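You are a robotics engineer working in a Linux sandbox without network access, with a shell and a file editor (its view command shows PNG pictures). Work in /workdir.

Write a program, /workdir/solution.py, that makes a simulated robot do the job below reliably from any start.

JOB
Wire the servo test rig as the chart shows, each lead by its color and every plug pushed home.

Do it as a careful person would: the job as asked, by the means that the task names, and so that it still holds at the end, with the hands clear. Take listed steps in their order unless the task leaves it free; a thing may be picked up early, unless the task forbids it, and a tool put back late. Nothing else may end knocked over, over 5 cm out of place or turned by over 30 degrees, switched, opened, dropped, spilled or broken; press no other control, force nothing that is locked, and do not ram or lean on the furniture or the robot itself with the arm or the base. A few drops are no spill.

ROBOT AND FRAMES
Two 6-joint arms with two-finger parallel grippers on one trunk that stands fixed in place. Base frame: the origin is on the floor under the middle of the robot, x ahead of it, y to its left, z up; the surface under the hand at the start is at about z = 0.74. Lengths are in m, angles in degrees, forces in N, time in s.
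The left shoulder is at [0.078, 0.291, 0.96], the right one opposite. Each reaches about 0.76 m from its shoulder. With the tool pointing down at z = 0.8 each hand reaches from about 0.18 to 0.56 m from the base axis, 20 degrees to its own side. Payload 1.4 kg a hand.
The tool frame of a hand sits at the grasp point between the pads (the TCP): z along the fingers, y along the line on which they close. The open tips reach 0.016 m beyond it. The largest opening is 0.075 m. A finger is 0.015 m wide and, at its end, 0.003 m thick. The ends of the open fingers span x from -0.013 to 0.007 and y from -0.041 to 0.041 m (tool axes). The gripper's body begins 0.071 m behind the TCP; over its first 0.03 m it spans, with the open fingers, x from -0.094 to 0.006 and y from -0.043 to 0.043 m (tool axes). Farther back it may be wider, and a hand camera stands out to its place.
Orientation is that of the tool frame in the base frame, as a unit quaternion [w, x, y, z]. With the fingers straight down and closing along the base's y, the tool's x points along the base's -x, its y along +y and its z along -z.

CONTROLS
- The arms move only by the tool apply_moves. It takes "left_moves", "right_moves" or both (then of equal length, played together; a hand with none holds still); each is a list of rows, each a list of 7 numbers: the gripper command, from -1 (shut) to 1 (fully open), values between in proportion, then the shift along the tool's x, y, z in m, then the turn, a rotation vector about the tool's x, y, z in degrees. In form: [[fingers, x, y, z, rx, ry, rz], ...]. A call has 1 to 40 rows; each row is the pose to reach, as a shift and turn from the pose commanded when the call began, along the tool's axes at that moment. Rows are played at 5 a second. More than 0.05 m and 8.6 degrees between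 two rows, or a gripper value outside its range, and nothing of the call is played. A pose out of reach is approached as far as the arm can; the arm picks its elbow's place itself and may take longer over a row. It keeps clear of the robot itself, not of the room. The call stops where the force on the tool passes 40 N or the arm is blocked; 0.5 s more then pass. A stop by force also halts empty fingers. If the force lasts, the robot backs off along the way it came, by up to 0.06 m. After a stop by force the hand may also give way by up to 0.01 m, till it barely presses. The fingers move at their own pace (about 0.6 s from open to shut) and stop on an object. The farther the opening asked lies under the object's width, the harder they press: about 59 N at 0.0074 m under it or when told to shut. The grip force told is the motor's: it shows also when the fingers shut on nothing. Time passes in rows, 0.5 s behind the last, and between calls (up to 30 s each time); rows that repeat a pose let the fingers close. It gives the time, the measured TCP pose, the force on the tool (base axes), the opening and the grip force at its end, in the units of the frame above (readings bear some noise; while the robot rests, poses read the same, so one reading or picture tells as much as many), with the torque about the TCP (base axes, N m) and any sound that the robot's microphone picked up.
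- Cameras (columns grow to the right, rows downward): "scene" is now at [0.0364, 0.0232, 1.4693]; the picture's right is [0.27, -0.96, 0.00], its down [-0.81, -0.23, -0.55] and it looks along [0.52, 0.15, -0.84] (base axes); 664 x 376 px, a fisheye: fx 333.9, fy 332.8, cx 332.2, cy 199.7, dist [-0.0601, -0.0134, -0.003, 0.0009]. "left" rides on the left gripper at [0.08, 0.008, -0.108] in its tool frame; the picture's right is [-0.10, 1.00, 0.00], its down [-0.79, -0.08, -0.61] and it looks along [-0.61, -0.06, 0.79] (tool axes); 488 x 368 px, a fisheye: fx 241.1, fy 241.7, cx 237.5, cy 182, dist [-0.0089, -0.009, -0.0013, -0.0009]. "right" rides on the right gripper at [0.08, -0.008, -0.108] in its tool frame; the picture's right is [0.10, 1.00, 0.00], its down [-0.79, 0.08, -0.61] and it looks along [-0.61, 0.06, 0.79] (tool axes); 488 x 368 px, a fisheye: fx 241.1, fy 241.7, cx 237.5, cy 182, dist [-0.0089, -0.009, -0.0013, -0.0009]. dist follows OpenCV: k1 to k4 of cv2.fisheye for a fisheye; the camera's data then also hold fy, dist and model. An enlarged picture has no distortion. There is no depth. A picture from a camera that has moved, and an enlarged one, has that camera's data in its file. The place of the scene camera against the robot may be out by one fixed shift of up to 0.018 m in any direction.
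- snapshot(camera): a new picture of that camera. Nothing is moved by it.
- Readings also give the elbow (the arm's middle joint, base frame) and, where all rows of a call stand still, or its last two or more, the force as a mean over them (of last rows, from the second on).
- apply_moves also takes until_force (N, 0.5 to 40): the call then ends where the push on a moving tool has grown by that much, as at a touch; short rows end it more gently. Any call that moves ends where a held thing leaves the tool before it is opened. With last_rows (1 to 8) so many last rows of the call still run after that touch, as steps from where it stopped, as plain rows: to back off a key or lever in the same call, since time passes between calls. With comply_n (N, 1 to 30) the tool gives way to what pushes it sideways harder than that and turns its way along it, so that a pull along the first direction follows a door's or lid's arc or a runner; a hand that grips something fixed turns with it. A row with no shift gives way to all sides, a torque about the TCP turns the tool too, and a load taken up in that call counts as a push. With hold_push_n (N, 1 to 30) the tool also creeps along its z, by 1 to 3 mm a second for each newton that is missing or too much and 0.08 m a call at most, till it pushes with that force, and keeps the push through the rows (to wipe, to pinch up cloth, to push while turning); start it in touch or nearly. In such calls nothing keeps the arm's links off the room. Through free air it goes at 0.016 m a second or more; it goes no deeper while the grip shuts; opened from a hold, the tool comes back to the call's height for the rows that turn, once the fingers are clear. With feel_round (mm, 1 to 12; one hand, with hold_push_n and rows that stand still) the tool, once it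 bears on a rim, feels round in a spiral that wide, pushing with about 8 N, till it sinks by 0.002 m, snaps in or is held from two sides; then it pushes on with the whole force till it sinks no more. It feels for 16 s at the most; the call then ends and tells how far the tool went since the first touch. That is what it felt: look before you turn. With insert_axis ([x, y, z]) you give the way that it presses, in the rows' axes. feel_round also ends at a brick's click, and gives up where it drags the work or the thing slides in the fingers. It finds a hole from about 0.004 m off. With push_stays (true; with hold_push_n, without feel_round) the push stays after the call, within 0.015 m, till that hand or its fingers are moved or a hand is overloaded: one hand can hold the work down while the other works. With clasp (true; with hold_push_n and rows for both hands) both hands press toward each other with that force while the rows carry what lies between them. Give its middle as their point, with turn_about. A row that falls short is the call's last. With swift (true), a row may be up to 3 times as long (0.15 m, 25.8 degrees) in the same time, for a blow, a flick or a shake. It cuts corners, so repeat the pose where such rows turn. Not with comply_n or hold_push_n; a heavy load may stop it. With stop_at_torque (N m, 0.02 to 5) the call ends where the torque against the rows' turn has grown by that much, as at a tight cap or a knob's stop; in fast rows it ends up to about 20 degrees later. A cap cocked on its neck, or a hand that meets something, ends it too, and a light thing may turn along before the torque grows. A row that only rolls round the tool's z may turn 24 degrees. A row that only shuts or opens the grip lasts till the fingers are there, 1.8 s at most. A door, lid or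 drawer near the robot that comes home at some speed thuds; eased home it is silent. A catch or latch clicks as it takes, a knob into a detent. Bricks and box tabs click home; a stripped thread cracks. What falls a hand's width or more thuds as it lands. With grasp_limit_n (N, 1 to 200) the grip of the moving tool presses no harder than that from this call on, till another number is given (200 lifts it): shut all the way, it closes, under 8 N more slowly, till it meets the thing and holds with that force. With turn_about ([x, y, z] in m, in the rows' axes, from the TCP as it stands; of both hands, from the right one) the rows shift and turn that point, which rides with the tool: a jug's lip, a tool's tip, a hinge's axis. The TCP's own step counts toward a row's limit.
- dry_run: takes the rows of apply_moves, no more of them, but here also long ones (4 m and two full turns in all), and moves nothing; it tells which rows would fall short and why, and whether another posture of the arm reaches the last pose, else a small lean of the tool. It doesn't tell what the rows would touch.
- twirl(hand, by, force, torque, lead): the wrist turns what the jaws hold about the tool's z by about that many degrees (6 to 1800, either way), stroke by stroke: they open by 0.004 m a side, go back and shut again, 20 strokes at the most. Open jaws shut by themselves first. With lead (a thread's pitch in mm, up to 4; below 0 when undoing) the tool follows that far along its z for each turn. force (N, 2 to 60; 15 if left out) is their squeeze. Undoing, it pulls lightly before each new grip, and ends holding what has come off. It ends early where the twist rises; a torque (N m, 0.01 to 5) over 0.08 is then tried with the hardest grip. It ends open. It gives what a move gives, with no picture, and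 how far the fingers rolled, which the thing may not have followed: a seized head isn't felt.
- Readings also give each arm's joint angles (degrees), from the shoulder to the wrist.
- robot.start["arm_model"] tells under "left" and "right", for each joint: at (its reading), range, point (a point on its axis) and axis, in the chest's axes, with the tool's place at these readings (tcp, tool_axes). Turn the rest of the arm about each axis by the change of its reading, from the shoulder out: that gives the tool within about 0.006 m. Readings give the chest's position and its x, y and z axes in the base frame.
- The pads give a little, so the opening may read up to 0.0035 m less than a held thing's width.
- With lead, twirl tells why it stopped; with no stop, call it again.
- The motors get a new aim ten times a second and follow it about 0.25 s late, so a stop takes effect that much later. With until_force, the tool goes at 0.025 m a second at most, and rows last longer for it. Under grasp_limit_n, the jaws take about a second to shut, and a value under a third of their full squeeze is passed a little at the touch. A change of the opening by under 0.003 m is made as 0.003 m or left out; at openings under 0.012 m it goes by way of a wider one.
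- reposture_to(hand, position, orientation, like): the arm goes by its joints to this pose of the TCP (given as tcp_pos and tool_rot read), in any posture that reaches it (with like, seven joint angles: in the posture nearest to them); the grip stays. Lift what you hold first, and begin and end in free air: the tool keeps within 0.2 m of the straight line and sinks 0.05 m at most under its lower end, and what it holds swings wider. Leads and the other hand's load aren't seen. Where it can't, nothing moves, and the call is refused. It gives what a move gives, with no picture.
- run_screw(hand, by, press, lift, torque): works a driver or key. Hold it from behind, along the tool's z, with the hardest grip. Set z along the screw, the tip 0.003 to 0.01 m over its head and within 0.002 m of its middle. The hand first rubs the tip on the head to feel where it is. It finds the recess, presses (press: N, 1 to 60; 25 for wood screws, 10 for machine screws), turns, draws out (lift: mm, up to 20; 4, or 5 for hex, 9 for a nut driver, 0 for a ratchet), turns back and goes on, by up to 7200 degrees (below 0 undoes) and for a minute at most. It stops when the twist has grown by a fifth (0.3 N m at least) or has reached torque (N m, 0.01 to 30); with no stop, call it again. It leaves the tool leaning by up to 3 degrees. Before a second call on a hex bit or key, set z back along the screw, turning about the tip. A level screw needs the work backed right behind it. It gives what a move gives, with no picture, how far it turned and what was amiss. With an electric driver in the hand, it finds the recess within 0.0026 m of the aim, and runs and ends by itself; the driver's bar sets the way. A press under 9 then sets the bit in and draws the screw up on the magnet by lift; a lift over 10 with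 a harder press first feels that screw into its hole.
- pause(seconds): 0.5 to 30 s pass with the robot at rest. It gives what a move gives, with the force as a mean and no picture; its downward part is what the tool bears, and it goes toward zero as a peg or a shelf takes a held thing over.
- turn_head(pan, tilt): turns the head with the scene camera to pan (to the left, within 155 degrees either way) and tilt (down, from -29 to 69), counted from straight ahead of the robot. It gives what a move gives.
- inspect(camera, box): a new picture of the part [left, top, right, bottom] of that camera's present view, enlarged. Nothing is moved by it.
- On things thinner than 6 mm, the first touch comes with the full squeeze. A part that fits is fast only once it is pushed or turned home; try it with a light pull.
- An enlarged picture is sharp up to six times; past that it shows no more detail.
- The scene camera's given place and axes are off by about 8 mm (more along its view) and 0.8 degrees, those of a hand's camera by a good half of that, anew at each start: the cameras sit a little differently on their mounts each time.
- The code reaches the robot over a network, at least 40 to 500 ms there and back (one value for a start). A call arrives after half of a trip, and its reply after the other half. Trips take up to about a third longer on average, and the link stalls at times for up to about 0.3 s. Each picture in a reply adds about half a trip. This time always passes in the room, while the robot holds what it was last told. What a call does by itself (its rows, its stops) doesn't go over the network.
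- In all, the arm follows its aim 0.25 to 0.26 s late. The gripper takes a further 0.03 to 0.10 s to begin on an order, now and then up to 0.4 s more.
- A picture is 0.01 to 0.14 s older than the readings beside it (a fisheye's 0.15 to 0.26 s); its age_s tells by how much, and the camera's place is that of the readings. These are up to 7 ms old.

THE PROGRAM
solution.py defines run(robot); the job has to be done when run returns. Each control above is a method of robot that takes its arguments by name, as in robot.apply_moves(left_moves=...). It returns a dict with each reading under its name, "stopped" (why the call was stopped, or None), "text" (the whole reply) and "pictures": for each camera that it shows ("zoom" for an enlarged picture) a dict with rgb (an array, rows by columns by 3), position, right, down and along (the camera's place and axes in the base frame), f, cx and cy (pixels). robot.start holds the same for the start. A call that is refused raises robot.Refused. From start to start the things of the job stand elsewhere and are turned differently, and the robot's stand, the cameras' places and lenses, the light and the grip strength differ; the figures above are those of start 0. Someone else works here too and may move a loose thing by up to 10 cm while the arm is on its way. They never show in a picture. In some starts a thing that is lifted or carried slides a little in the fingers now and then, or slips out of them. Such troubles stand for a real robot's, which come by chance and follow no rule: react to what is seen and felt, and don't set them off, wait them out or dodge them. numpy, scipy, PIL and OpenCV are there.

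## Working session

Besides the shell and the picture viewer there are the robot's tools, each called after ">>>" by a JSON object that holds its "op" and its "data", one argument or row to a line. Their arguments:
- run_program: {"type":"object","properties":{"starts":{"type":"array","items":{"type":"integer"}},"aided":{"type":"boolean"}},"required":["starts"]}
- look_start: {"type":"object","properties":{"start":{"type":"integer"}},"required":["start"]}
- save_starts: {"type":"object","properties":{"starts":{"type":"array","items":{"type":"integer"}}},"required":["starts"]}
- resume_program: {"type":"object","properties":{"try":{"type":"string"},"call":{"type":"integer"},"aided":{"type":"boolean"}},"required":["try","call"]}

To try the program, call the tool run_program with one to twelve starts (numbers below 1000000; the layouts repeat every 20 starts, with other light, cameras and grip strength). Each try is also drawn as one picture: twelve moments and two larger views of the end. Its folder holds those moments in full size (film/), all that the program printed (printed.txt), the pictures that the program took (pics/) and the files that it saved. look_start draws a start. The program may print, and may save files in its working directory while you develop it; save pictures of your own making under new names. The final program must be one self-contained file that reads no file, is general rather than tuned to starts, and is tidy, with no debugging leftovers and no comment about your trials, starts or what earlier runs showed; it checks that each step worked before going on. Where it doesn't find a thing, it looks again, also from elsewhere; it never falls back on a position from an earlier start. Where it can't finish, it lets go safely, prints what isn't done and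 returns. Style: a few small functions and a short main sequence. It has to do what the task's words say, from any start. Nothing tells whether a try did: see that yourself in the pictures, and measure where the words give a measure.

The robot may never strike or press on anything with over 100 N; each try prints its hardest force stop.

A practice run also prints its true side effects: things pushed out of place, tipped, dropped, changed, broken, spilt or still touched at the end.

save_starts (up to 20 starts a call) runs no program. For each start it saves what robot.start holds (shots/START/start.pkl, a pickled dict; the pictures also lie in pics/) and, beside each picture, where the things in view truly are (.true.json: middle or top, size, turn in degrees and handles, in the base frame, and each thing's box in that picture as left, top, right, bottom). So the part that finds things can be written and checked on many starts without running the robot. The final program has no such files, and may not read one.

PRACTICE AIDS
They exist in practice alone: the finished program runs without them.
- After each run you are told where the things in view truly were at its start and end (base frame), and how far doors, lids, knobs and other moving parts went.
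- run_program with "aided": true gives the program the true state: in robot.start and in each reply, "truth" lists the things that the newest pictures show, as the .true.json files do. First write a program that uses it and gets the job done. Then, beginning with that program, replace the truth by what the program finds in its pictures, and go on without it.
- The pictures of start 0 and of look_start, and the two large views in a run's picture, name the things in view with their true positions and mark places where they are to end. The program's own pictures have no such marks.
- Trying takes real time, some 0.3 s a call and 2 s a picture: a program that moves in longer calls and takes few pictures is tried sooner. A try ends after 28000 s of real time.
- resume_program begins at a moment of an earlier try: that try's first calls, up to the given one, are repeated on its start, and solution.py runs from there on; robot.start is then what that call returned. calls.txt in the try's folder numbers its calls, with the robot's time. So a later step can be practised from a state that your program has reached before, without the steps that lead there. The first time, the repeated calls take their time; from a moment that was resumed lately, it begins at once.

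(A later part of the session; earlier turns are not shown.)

```bash
cd /workdir && cat src/g_hand.py
```

```text
# ---------------------------------------------------------------- handling plugs

def holding(lean, x):
    """The tool in a plug's frame, leaning so far, with its fingertips at x along the plug."""
    low = np.max(np.array([FINGER_BACK, FINGER[0][1]]) * np.sin(np.radians(lean)))
    return step(x, 0, low - 0.0033) @ leaning(lean) @ step(z=-FINGER[0][0])


HOLD = holding(32, -0.0055)             # for plugging in: the slanting fingers clear the devices
HOLDS = [HOLD] + [step(rz=turn) @ holding(lean, 0) for turn, lean in (
    (0, 8), (np.pi, 32), (np.pi, 8), (0, -18), (np.pi, -18))]
PAD_GIVE = 0.0011


def unrolled(plug):
    return step(*plug[:3, 3], rz=heading(plug)) @ step(ry=-np.arcsin(plug[2, 0]))


def look_at(arm, plug, hold):
    """Hover over a plug with the fingers half open; gives the plug's pose."""
    arm.opening = BODY_WIDTH[plug.colour] + 0.018
    above = step(z=0.05) @ plug.pose @ hold
    leans = (0.35, 0.17) if hold[2, 2] > -0.9 else ()
    hover = next((above @ step(ry=lean) for lean in leans if arm.reaches(above @ step(ry=lean))), above)
    arm.move(step(z=0.1) @ hover, hover)
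    return find_plug(arm.look(plug.pose[:3, 3], 24), plug.colour, plug.pose)


def take(arm, colour, place, hold):
    """Bring the fingers round a plug and shut them; gives the tool's pose in its frame."""
    def miss():
        return as_step(inv(unrolled(place)) @ arm.tool @ inv(hold))

    arm.move(step(z=0.025) @ unrolled(place) @ hold)
    height = place[2, 3]
    for count in range(12):
        goal = step(z=0 if count else 0.007) @ unrolled(place) @ hold
        want = arm.joints_for(goal)
        with suppress(Setback):
            arm.approach(want, arm.joints_for(step(z=0.015) @ goal) - want)
        room = np.array([0.002, 0.003, 0.0016, 0.1, 0.1, 0.1]) * (1 + count / 15)
        if count % 4 == 0 or np.all(abs(miss()) < room):
            place = refind_plug(arm.look(place[:3, 3], 16), colour, place, height)
            dev_print('   pick miss', count, miss() * U)  # DEV
            if np.all(abs(miss()) < room):
                arm.grip(0)
                return step(*miss() * (1, 0, 1, 0, 1, 0)) @ hold        # the pads centre the plug
    raise Setback(f"the fingers do not get round the {colour} plug")


def pick(site, arm, plug, hold):
    """Take hold of a loose plug."""
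    hold = take(arm, plug.colour, look_at(arm, plug, hold), hold)
    dev_print('   width', arm.width); dev_truth(arm, plug.colour, arm.tool @ inv(hold))  # DEV
    if abs(arm.width + PAD_GIVE - BODY_WIDTH[plug.colour]) < 0.0012:
        arm.hold = hold
        return
    if abs(arm.width + PAD_GIVE - BODY_HEIGHT) < 0.0008:
        roll_over(site, arm, hold, (-1) ** site.setbacks[plug.colour])
    raise Setback(f"the {plug.colour} plug does not sit right in the fingers")


def roll_over(site, arm, hold, way):
    """Tip a plug that lay on its side, so that it falls onto a broad face when it is let go."""
    for roll in np.array([1, -1, 0.8, -0.8]) * way:
        goal = step(z=0.012) @ arm.tool @ inv(hold) @ step(rx=roll) @ hold
        if arm.reaches(goal, step(z=0.03) @ goal) and site.clears(goal):
            dev_print('   ROLL', roll)  # DEV
            arm.move(step(z=0.04) @ arm.tool, step(z=0.03) @ goal, goal)
            return


def carry(site, arm, goal, height):
    """Take the tool to a pose along the row of devices, so high that its plug's cable clears the others."""
    def aloft(x, y):
        place = site.rig @ step(np.clip(x, -0.16, -0.11), y)
        return step(*place[:2, 3], TABLE_Z + height, rz=arm.bearing(place)) @ leaning(20 + 120 * height)

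    here, there = site.local(arm.tool), site.local(goal)
    arm.move(step(z=0.03) @ arm.tool, aloft(*0.8 * here + 0.2 * there), aloft(*there), step(z=0.03) @ goal, goal,
             stride=0.025)


def lay_down(site, arm):
    """Lower the held plug onto the table, clear of the devices; nearer to the shoulder if the arm needs that."""
    plug = arm.tool @ inv(arm.hold)
    x, y, z = plug[:3, 3] + site.rig[:3, 0] * min(-0.07 - site.local(plug)[0], 0)
    easier = np.array([0.38 - x, arm.pivots[0, 1] / 2 - y, -heading(arm.tool @ inv(HOLD))])
    for dx, dy, turn in np.outer((0, 0.15, 0.4, 1), easier):
        above, near, down = (step(x + dx, y + dy, height, rz=heading(plug) + turn) @ arm.hold
                             for height in (z, LYING_Z + 0.008, LYING_Z - 0.002))
        with suppress(Setback):
            if arm.reaches(down):
                arm.move(above, near, stride=0.02)
                arm.move(down, stride=0.004)
        if (arm.tool @ inv(arm.hold))[2, 3] < LYING_Z + 0.015 or arm.width < 0.005:
            return


def let_go(site, arm):
    """Lay down what the hand holds, and park the arm."""
    if arm.hold is not None and arm.width > 0.005:
        lay_down(site, arm)
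        dev_print('   laid', (arm.tool @ inv(arm.hold))[:3, 3] * 1000)  # DEV
    arm.hold = None
    with suppress(Setback):
        arm.grip(min(arm.width + 0.012, FULL_OPENING))
    with suppress(Setback):
        arm.move(step(z=0.04) @ arm.tool @ step(z=-0.01), stride=0.015)
    with suppress(Setback):
        arm.move(step(z=0.1) @ arm.tool @ step(ry=-0.2))
    arm.park()


class Insertion:
    """A held plug on its way into a socket."""
    SWING = np.radians(1.5)          # the last millimetres are a swing of the wrist alone

    def __init__(self, site, arm, socket):
        self.site, self.arm, self.socket, self.rig = site, arm, socket, site.rig
        self.colour = COLOUR_OF[socket]
        self.pin = PIN_LENGTH[self.colour]

    @property
    def mouth(self):
        return self.rig @ step(y=SOCKET_Y[self.socket])

    @property
    def tip(self):
        """The pin's tip in the tool's frame."""
        return inv(self.arm.hold) @ step(x=BODY_LENGTH / 2 + self.pin)

    @property
    def depth(self):
        return self.offset(self.arm.q)[0]

    def tool_at(self, offset):
        """The tool's pose that puts the pin's tip at this offset from the socket's mouth."""
        return self.mouth @ step(*offset) @ inv(self.tip)

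    def offset(self, q):
        """The pin's tip from the socket's mouth at these motor angles."""
        return (inv(self.mouth) @ self.arm.forward(q + self.arm.zero_error)[0] @ self.tip)[:3, 3]

    def over_table(self, back=0.125, lean=10):
        """A pose in front of the socket where the camera sees the plug against the table."""
        place = self.site.home(self.socket) @ step(-back, 0, 0.04)
        return step(*place[:3, 3], rz=self.arm.bearing(place) / 2) @ leaning(lean)

    def check_hold(self):
        """See how the plug sits in the fingers, against two backgrounds."""
        arm, views = self.arm, []
        for goal in (self.over_table(), self.over_table(0.1, 4)):
            arm.move(goal)
            views.append(arm.look(transform(arm.tool @ inv(arm.hold), (0, 0, 0)), 15))
        if arm.width < 0.01:
            raise Setback(f"the {self.colour} plug has slipped out")
        arm.hold = find_hold(views, self.colour, arm.hold)
        dev_print('   hold', as_step(arm.hold @ inv(HOLD)) * U, arm.width); dev_truth(arm, self.colour, arm.tool @ inv(arm.hold))  # DEV
        if np.any(abs(as_step(arm.hold @ inv(HOLD))) > (0.007, 0.003, 0.005, 0.1, 0.17, 0.1)):
            raise Setback(f"the {self.colour} plug has slid in the fingers")

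    def hidden(self, view):
        """The part of the picture that fingers and plugs cover."""
        box = lattice(np.eye(4), (1, 1, 1), 2)
        body, pin = box * (0.017, 0.009, 0.0075), box * (0.001, 0.006, 0.004)
        held = np.r_[transform(inv(self.arm.hold), body), transform(self.tip, pin)]
        seated = [box * (0.016, 0.008, 0.0065) + (-0.016, SOCKET_Y[socket], 0) for socket in self.site.seated]
        hand = cv2.dilate(view.outline(view.tool, finger_solids(view.width) + [held]), np.ones((7, 7)))
        return hand | view.outline(self.rig, seated)

    def look(self):
        """Find the socket anew."""
        view = self.arm.look(transform(self.arm.tool @ self.tip, (-0.01, 0, 0)), 23)
        rig, count = fit_rig(view, self.rig, (0.002, 0.004), (0.003, 0.002, 0.001, 0.001), self.hidden(view))
        self.rig = rig if count >= 4 else self.rig
        dev_print('   tip', self.offset(self.arm.q) * 1000); dev_rig(view, self.rig, self.colour, self.arm.tool @ inv(self.arm.hold), self.socket)  # DEV

    def face(self):
        """Go in front of the socket and find the rig on the way."""
        for back, up in ((0.06, 0.015), (0.03, 0.003)):
            self.arm.move(self.tool_at((-back, 0, up)))
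            view = self.arm.look(self.arm.tool[:3, 3], 36)
            seen = sight_rig(view, self.rig, 0.01 if self.rig is self.site.rig else 0.005, self.hidden(view), 7)
            self.rig = self.rig if seen is None else seen
            dev_rig(view, self.rig, self.colour, self.arm.tool @ inv(self.arm.hold), self.socket)  # DEV
        if self.rig is self.site.rig:
            raise Setback("the sockets do not show")

    def touch(self):
        """The motor angles at which the wrist's swing brings the pin to the plate."""
        swing = self.SWING * np.eye(6)[Arm.WRIST]
        near, far = self.offset(self.arm.q - swing)[0], self.depth
        return self.arm.q + swing * far / (near - far)

    def stand_off(self, aim, swing):
        """Stand so that a swing of this size would bring the pin to a point of the plate."""
        want = self.arm.joints_for(self.tool_at((0, *aim)))
        back = self.arm.joints_for(self.tool_at((-0.02, *aim))) - want
        want[Arm.WRIST] += swing
        back[Arm.WRIST] = self.SWING
        self.arm.approach(want, back)
        dev_print('   line', np.degrees(want - self.arm.q), 'hit', self.offset(self.touch())[1:] * 1000)  # DEV

    def swing(self, beyond):
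        """Swing the pin to the plate, and aim so many radians farther; gives the point that it meets."""
        arm, touch = self.arm, self.touch()
        point, end = self.offset(touch), arm.q_aim + touch - arm.q - beyond * np.eye(6)[Arm.WRIST]
        arm.play(list(np.linspace(arm.q_aim, end, 4)[1:]))
        dev_print('   swung to', point * 1000)  # DEV
        return point

    def feel_plate(self):
        """Touch the plate above the hole. That tells the pin's distance from the camera, which no picture does."""
        self.stand_off((0, 0.008), 2 * self.SWING)
        self.swing(1.7 * self.SWING)
        self.look()
        dev_print('   FELT', self.arm.side, self.colour, self.offset(self.arm.q) * 1000)  # DEV
        ray = (self.tip - self.arm.mount)[:3, 3]
        ray *= self.depth / (inv(self.mouth) @ self.arm.tool)[0, :3].dot(ray)
        if norm(ray) > 0.009:
            raise Setback(f"the {self.colour} plug does not meet the plate")
        self.arm.hold = self.arm.hold @ step(*ray)

    def line_up(self, aim):
        """Stand so that the swing will meet this point of the plate."""
        def good():
            return np.all(abs(self.offset(self.touch())[1:] - aim) < np.array([0.0006, 0.0008]) * (1 + count / 10))

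        for count in range(15):
            self.stand_off(aim, self.SWING)
            if good():
                self.look()
                if good():
                    return
        raise Setback(f"the {self.colour} plug does not line up")

    def pressing(self, offset, force):
        """Motor aims with which the soft joints press the pin straight in."""
        q = self.arm.joints_for(self.tool_at(offset))
        tool, jac = self.arm.forward(q + self.arm.zero_error)
        push, lever = force * self.rig[:3, 0], transform(self.mouth, offset) - tool[:3, 3]
        way = np.sign(self.arm.joints_for(self.tool_at(np.add(offset, (0.002, 0, 0)))) - q)
        return q + jac.T @ np.r_[push, np.cross(lever, push)] / Arm.STIFFNESS + 0.7 * way * Arm.FRICTION

    def press(self, start, most):
        """Press the pin on from there, harder and harder, and ease off; tells whether the plug snapped home."""
        arm, (x, y, z) = self.arm, np.minimum(start, self.pin)
        ramp = [(np.interp(force, (2, most), (x, self.pin + 0.002)), force) for force in np.arange(2, most + 1, 2)]
        ramp += [ramp[-1], (self.pin, 0.6 * most), (self.pin, 0.3 * most), (self.pin, 2)]
        arm.heard = ""
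        with suppress(Setback):
            arm.play([self.pressing((x, y, z), force) for x, force in ramp])
        dev_print('   pressed', most, self.offset(arm.q) * 1000, arm.heard); dev_truth(arm, self.colour, arm.tool @ inv(arm.hold))  # DEV
        self.look()
        dev_print('   RESULT', arm.side, self.colour, self.socket, most, 'snap' in arm.heard, 'aim', start[1:] * 1000, 'end', (self.offset(arm.q) - (self.pin, 0, 0)) * 1000)  # DEV
        return "snap" in arm.heard

    def draw_back(self):
        """Pull the pin straight off the plate, or out of the mouth."""
        x, y, z = self.offset(self.arm.q)
        self.arm.play([self.pressing((x - back, y, z), -force) for back, force in ((0.004, 4), (0.01, 8), (0.02, 8))])
        self.arm.move(self.tool_at((-0.05, y, z + 0.01)))


def plug_in(site, arm, socket, height):
    """Put the held plug into a socket. Where it sticks short of home it is left for a new grip."""
    job = Insertion(site, arm, socket)
    carry(site, arm, job.over_table(), height)
    for aim in ((0, 0.0003), (0, 0.0003), (0, 0.0018), (0, -0.0012)):
        job.check_hold()
        job.face()
        job.feel_plate()
        job.line_up(aim)
        if job.press(job.swing(0.3 * job.SWING), 26) or job.depth > 0.003 and job.press(job.offset(arm.q), 32):
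            site.wired.add(socket)
        if socket in site.wired or job.depth > 0.005:
            arm.hold = None
            return
        job.draw_back()
    raise Setback(f"the {job.colour} plug does not go in")


def press_in(site, arm, socket):
    """Grip a plug that sits in its socket, and press it home."""
    job, hold = Insertion(site, arm, socket), step(x=-0.002) @ HOLD
    place = look_at(arm, Plug(job.colour, site.home(socket) @ step(x=-0.002), 1), hold)
    if np.any(abs(as_step(inv(site.home(socket)) @ place)) > (0.015, 0.007, 0.01, 0.3, 0.3, 0.2)):
        raise Setback(f"the {job.colour} plug is not in its socket")
    arm.hold = take(arm, job.colour, place, hold)
    try:
        job.look()
        if not job.press(job.offset(arm.q), 30):
            raise Setback(f"the {job.colour} plug does not snap home")
        site.wired.add(socket)
    finally:
        arm.hold = None
```

```bash
cd /workdir && cat src/f_site.py src/h_plan.py src/z_dev.py
```

```text
# ---------------------------------------------------------------- the workplace

Plug = namedtuple("Plug", "colour pose score")
HAND_POINTS = [(x, y * side, z) for side in (1, -1) for x, y, z in (
    (-0.004, 0.02, 0.016), (-0.04, 0.03, -0.025), (-0.094, 0.043, -0.071), (0.006, 0.06, -0.071), (0.1, 0.03, -0.1))]


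class Site:
    """The arms, the rig, and what the latest survey showed of the table."""
    MAP_X, MAP_Y = grid(np.arange(-0.31, -0.02, 0.002), np.arange(-0.62, 0.62, 0.002))
    MAP = np.dstack([MAP_X, MAP_Y, 0 * MAP_X + LYING_Z - SOCKET_Z])

    def __init__(self, robot):
        self.robot, self.arms = robot, [Arm(robot, "left"), Arm(robot, "right")]
        self.seated, self.wired, self.loose = set(), set(), []
        self.setbacks, self.failures = Counter(), []
        for arm in self.arms:
            arm.park()
        for pan, tilt in ((8, 60), (20, 56), (-4, 56)):
            robot.turn_head(pan=pan, tilt=tilt)
            picture = robot.inspect(camera="scene", box=[140, 50, 520, 320])["pictures"]["zoom"]
            view = View(picture, camera_pose(picture), None)
            dev_view(None, view)  # DEV
            seen = locate_rig(view)
            if seen is not None:
                break
        else:
            raise Setback("the rig does not show")
        self.table = table_colour([view], seen)
        self.rig = calibrate(self.arms, step(*seen[:2, 3], SOCKET_Z, rz=heading(seen)))
        self.camera = self.rig @ inv(seen) @ view.camera
        DEV['rig'] = self.rig  # DEV

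    def local(self, place):
        """x and y in the rig's frame."""
        return (inv(self.rig) @ place)[:2, 3]

    def home(self, socket):
        """The pose of a plug that is home in this socket."""
        return self.rig @ step(-BODY_LENGTH / 2, SOCKET_Y[socket])

    def clears(self, tool):
        """Whether the hand keeps off the devices at this pose."""
        x, _, z = transform(inv(self.rig) @ tool, HAND_POINTS).T
        return np.all((x < -0.004) | (z > DEVICE_TOP))

    @contextmanager
    def using(self, arm):
        """Whatever comes of the work, the arm ends empty and parked."""
        try:
            yield
        finally:
            let_go(self, arm)

    def scene_views(self):
        middles = transform(self.rig, [(-0.15, y, -0.03) for y in (0.4, 0, -0.4)])
        return [View(zoom(self.robot, "scene", self.camera, middle, 17), self.camera, self.table) for middle in middles]

    def hand_views(self):
        views = []
        for arm, side in zip(self.arms, (1, -1)):
            for y in (0.58, 0.35, 0.12):
                goal = step(0.38, side * y, 0.9) @ leaning(20)
                arm.move(goal)
                views.append(arm.look(goal[:3, 3] - (0, 0, 0.16), 40))
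            arm.park()
        return views

    def survey(self, views):
        """Find the plugs that sit in their sockets and the loose ones."""
        self.seated, self.loose, self.distance = set(), [], {}
        for view in views:  # DEV
            if not hasattr(view, 'n'): dev_view(None, view)  # DEV
        for colour, sockets in CHART.items():
            images = [(view, layers(view, colour)) for view in views]
            loose, shifts = self.find_lead(images, colour), lattice(self.rig, (0.006, 0.004, 0), 0.001)
            seats = {socket: max(match_plug(view, image, colour, [self.home(socket)], shifts, 0.0018)[1]
                                 for view, image in images) for socket in sockets}
            dev_print('  ', colour, 'seats', np.array(list(seats.values())), [(round(p.score, 2), *(self.local(p.pose) * 1000).round().astype(int).tolist(), round(np.degrees(heading(p.pose)))) for p in loose])  # DEV
            claims = [(seats[socket] + (0.4 if socket in self.wired else -0.1), socket) for socket in sockets]
            claims += [(plug.score, plug) for plug in loose]
            for score, claim in sorted(claims, key=lambda claim: -claim[0])[:2]:        # a lead has two ends
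                if isinstance(claim, Plug):
                    self.loose.append(claim)
                elif score > 0.5:
                    self.seated.add(claim)
        self.wired &= self.seated

    def find_lead(self, images, colour):
        """Note how far every place on the table is from this lead; gives its plugs there, the clearest first."""
        found, plugs, lead = [], [], np.zeros(self.MAP_X.shape, bool)
        for view, image in images:
            top = np.nan_to_num(view.sample(image, self.rig, self.MAP)[..., 0])
            lead |= cv2.blur(top, (2, 2)) > 0.55
            blob = cv2.GaussianBlur(top, (0, 0), 2.5)
            peaks = np.argwhere((blob == maximum_filter(blob, 7)) & (blob > 0.5))
            for row, col in sorted(peaks, key=lambda peak: -blob[tuple(peak)])[:5]:
                found.append(self.plug_at(view, image, colour, self.MAP[row, col]))
        self.distance[colour] = distance_transform_edt(~lead) * 0.002
        for plug in sorted(found, key=lambda plug: -plug.score):
            if plug.score > 0.6 and all(apart(plug.pose, other.pose) > 0.015 for other in plugs):
                plugs.append(plug)
        return plugs

    def plug_at(self, view, image, colour, point):
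        guesses = [self.rig @ step(*point, rz=turn) for turn in np.radians(np.arange(0, 360, 15))]
        guess, _ = match_plug(view, image, colour, guesses, lattice(self.rig, (0.009, 0.009, 0), 0.003), 0.003)
        guesses = [guess @ step(rz=turn + flip) for turn in np.radians(np.arange(-12, 13, 4)) for flip in (0, np.pi)]
        guess, score = match_plug(view, image, colour, guesses, lattice(self.rig, (0.005, 0.005, 0), 0.001), 0.0018)
        return Plug(colour, guess, float(score))

    def room(self, place, colours):
        """How far a plug here would lie from the leads of these colours."""
        x, y, _ = transform(inv(self.rig) @ place, [(along, 0, 0) for along in (-0.012, 0, 0.012)]).T
        cell = [np.clip(np.int32((value - axis[0]) / 0.002), 0, len(axis) - 1)
                for value, axis in ((x, self.MAP_X[:, 0]), (y, self.MAP_Y[0]))]
        return min(self.distance[colour][tuple(cell)].min() for colour in colours)


# ---------------------------------------------------------------- what to do next

def in_front(site, place, colour, margin=0.035):
    """Whether a plug here would end up under this lead once it is wired."""
    (x, y), ends = site.local(place), SOCKET_Y[list(CHART[colour])]
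    return x > -0.23 and ends.min() - margin < y < ends.max() + margin


def failed(site, plug):
    """How often it has failed to move this plug from where it lies."""
    return sum(other.colour == plug.colour and apart(other.pose, plug.pose) < 0.02 for other in site.failures)


def in_the_way(site, colour):
    """The plugs to clear away before this lead is begun."""
    if site.seated & set(CHART[colour]):
        return []
    return [plug for plug in site.loose
            if plug.colour != colour and in_front(site, plug.pose, colour) and failed(site, plug) < 3]


def can_hold(site, arm, place, hold):
    """Whether an arm can take a plug here, even if it lies a little otherwise than it seems to."""
    others = [step(*shift) @ place @ step(rz=turn) @ hold for shift, turn in (
        ((0, 0, 0.055), 0), ((-0.012, 0.005, 0), 0.1), ((-0.012, -0.005, 0), -0.1))]
    return site.clears(place @ hold) and arm.reaches(place @ hold, *others)


def rotated(choices, count):
    count %= max(len(choices), 1)
    return choices[count:] + choices[:count]


def grips(site, plug):
    """The arms and holds that can take a plug, the best first; after a failure the next one leads."""
    arms = sorted(site.arms, key=lambda arm: abs(arm.bearing(plug.pose)))
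    ways = [(arm, hold) for hold in HOLDS for arm in arms if can_hold(site, arm, plug.pose, hold)]
    return rotated(ways, failed(site, plug))


def takers(site, socket):
    """The arms that can press a plug into this socket, the best first."""
    home = site.home(socket)
    arms = [arm for arm in site.arms if arm.reaches(step(x=0.012) @ home @ HOLD, step(z=0.055) @ home @ HOLD)]
    return rotated(sorted(arms, key=lambda arm: abs(arm.bearing(home))), site.setbacks[COLOUR_OF[socket]] // 4)


def trouble(site, plug):
    """A cost for a plug that is crowded, hard to make out, or has failed before."""
    room = min([site.room(plug.pose, set(CHART) - {plug.colour})]
               + [apart(plug.pose, other.pose) - 0.015 for other in site.loose if other is not plug])
    return 80 * max(0.018 - room, 0) + 2 * (1 - plug.score) + 0.7 * failed(site, plug) + 0.1 * site.setbacks[plug.colour]


def free_spots(site, plug, cost_of):
    """Poses to lay this plug at, the best first: on bare table, in no lead's way, within its cable's reach."""
    waiting = [colour for colour in CHART if colour != plug.colour and not site.seated >= set(CHART[colour])]
    others = [other.pose for other in site.loose if other is not plug]
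    ends = [site.home(socket) for socket in site.seated & set(CHART[plug.colour])]
    spots = []
    for x, y in lattice(np.eye(4), (0.06, 0.54, 0), 0.02)[:, :2]:
        spot = site.rig @ step(x - 0.125, y, LYING_Z - SOCKET_Z)
        if all(apart(spot, other) > 0.05 for other in others) and all(apart(spot, end) < 0.3 for end in ends):
            cost = cost_of(spot) + 0.2 * any(in_front(site, spot, colour) for colour in waiting)
            cost += 10 * max(0.03 - site.room(spot, set(CHART) - {plug.colour}), 0)
            cost += 3 * max(0.02 - site.room(spot, [plug.colour]), 0)
            spots += [(cost + 0.05 * abs(turn), spot @ step(rz=turn)) for turn in (0, 0.5, -0.5, 1, -1, 1.5, -1.5)]
    return [spot for _, spot in sorted(spots, key=lambda entry: entry[0])[:500]]


def lift_for(site, plug, goal):
    """How high to carry a plug: high if its partner has to trail behind, else only clear of the cables."""
    if site.seated & set(CHART[plug.colour]):
        return 0.1
    partners = [other for other in site.loose if other is not plug and other.colour == plug.colour]
    return 0.12 if any(apart(other.pose, goal) < 0.25 for other in partners) else 0.25


def transfer(site, plug, cost_of, arms):
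    """Lay a plug elsewhere, so that one of these arms can then pick it up for plugging in."""
    ways = grips(site, plug)
    for spot in free_spots(site, plug, cost_of):
        if any(can_hold(site, arm, spot, HOLD) for arm in arms):
            for arm, hold in ways:
                if can_hold(site, arm, spot, hold):
                    dev_print('TRANSFER', plug.colour, site.local(plug.pose) * 1000, '->', site.local(spot) * 1000, round(np.degrees(heading(spot))), arm.side, [h is hold for h in HOLDS].index(True))  # DEV
                    with site.using(arm):
                        pick(site, arm, plug, hold)
                        carry(site, arm, step(z=0.012) @ spot @ arm.hold, lift_for(site, plug, spot))
                    return
    raise Setback(f"no hand can move the {plug.colour} plug")


def put_aside(site, plug, colour):
    """Move a plug out of a lead's way, leaving room for its partner if that has to go too."""
    margin = 0.055 * sum(other.colour == plug.colour for other in in_the_way(site, colour))
    start = site.rig @ step(-0.11, site.local(plug.pose)[1], LYING_Z - SOCKET_Z)
    transfer(site, plug, lambda spot: apart(spot, start) + 2 * in_front(site, spot, colour, margin), site.arms)


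def next_end(site, colour):
    """The plug of this lead to take next, and its socket. The end that has farther to go leads."""
    sockets = [socket for socket in CHART[colour] if socket not in site.seated]
    plugs = sorted((plug for plug in site.loose if plug.colour == colour), key=lambda plug: -site.local(plug.pose)[1])
    middle = SOCKET_Y[sockets].mean()
    way = np.sign(middle - np.mean([site.local(plug.pose)[1] for plug in plugs]))
    return min(zip(plugs, sockets), key=lambda end: trouble(site, end[0]) - 0.2 * way * np.sign(SOCKET_Y[end[1]] - middle))


def wire(site, plug, socket):
    """Bring a plug into its socket, or to where the socket's arm can take it."""
    for arm in takers(site, socket):
        if failed(site, plug) % 4 < 2 and can_hold(site, arm, plug.pose, HOLD):
            dev_print('WIRE', plug.colour, site.local(plug.pose) * 1000, '->', socket, arm.side, 'bearing', round(np.degrees(arm.bearing(site.home(socket)))))  # DEV
            with site.using(arm):
                pick(site, arm, plug, HOLD)
                plug_in(site, arm, socket, lift_for(site, plug, site.home(socket)))
            return
    transfer(site, plug, lambda spot: apart(spot, site.home(socket) @ step(x=-0.1)), takers(site, socket))


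def effort(site, colour):
    """A cost for going on with this lead. Clearing is easiest at the ends of the row, next to bare table."""
    cost = min(trouble(site, plug) for plug in site.loose if plug.colour == colour)
    if in_the_way(site, colour):
        cost += 3 - 5 * abs(SOCKET_Y[list(CHART[colour])].mean())
    return cost - 2 * len(site.seated & set(CHART[colour]))


def take_a_step(site):
    """Press a plug home, or wire the lead that is least in need of clearing, or clear a plug out of its way."""
    unpressed = [(Plug(COLOUR_OF[socket], site.home(socket), 1), socket) for socket in site.seated - site.wired]
    unpressed = [end for end in unpressed if failed(site, end[0]) < 2 or not site.loose]
    try:
        if unpressed:
            plug, socket = min(unpressed, key=lambda end: failed(site, end[0]))
            arm = takers(site, socket)[0]
            dev_print('PRESS', plug.colour, socket, arm.side)  # DEV
            with site.using(arm):
                return press_in(site, arm, socket)
        lead = min({plug.colour for plug in site.loose}, key=lambda colour: effort(site, colour))
        if in_the_way(site, lead):
            plug = max(in_the_way(site, lead), key=lambda plug: abs(site.local(plug.pose)[1]) - 0.1 * failed(site, plug))
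            return put_aside(site, plug, lead)
        plug, socket = next_end(site, lead)
        wire(site, plug, socket)
    except Setback as setback:
        dev_print('SETBACK', plug.colour, setback)  # DEV
        site.setbacks[plug.colour] += 1
        site.failures.append(plug)


def run(robot):
    site = Site(robot)
    for _ in range(60):
        dev_step(site)  # DEV
        site.survey(site.scene_views())
        if len(site.wired) == len(SOCKET_Y):
            break
        if not site.loose and site.seated == site.wired:
            site.survey(site.hand_views())
        if not site.loose and site.seated == site.wired:
            break
        take_a_step(site)
        if sum(site.setbacks.values()) > 14: break  # DEV
    print("wired:", sorted(site.wired))


# DEV helpers
import pickle, time
np.set_printoptions(precision=2, suppress=True, linewidth=200)
DEV = dict(views=[], tag='')
LOG = []
U = np.array([1000, 1000, 1000, 57.3, 57.3, 57.3])
def dev_print(*a):
    if not LOG: LOG.append(open('log.txt', 'w'))
    print(*a, file=LOG[0], flush=True)
def dev_move(arm):
    r = arm.reply
    extra = [l for l in r['text'].split('\n') if not l.startswith(('left_', 'right_', 'chest', 'head', 'time_s', 'left joints', 'right joints', 'stops so'))]
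    if extra: dev_print('   !!', arm.side, r['time_s'], extra)
    DEV['time'] = r['time_s']
def dev_view(arm, view):
    view.n = len(DEV['views'])
    d = dict(view.__dict__); d['rgb'] = cv2.imencode('.jpg', view.rgb.astype(np.uint8), [cv2.IMWRITE_JPEG_QUALITY, 98, cv2.IMWRITE_JPEG_SAMPLING_FACTOR, cv2.IMWRITE_JPEG_SAMPLING_FACTOR_444])[1]
    if arm is not None: d.update(side=arm.side, mount=arm.mount, zero=arm.zero_error, truth=arm.reply.get('truth'))
    d['tag'] = DEV['tag']; d['rig'] = DEV.get('rig'); d['time'] = DEV.get('time')
    DEV['views'].append(d)
def dev_plug(view, colour, plug, kind, score, share):
    dev_print('   %s #%d %s score %.2f share %.2f' % (kind, view.n, colour, score, share), plug[:3, 3] * 1000, as_step(step(rz=-heading(plug)) @ plug)[3:5] * 57.3, '%.1f' % np.degrees(heading(plug)))
    if view.n < len(DEV['views']): DEV['views'][view.n].update(plug=plug, colour=colour, kind=kind, dev=view.dev)
def dev_rig(view, rig, colour, plug, socket):
    if view.n < len(DEV['views']): DEV['views'][view.n].update(seen=rig, plug=plug, colour=colour, kind='rig', socket=socket)
def dev_approach(arm, want, way, back):
    DEV.setdefault('appr', []).append((arm.side, DEV.get('time'), want, way, back, arm.q_aim, arm.q, arm.opening))
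def dev_truth(arm, colour, plug):
    ts = [t for t in arm.reply.get('truth') or [] if t['name'] == colour + ' plug']
    if ts:
        t = min(ts, key=lambda t: norm(plug[:3, 3] - t['centre']))
        dev_print('   truth', np.array(t['centre']) * 1000, t['yaw'] + 90, t['tilt'], 'believed', transform(plug, ((PIN_LENGTH[colour] - SLEEVE_LENGTH) / 2, 0, 0)) * 1000)
def dev_step(site):
    dev_print('STEP t', DEV.get('time'), 'view', len(DEV['views']), 'wired', sorted(site.wired))
def dev_dump(): pickle.dump(DEV['views'], open('views.pkl', 'wb')); pickle.dump(DEV.get('appr'), open('appr.pkl', 'wb'))
_run = run
def run(robot):
    try:
        _run(robot)
    finally:
        dev_print('END t', DEV.get('time'))
        dev_dump()
```

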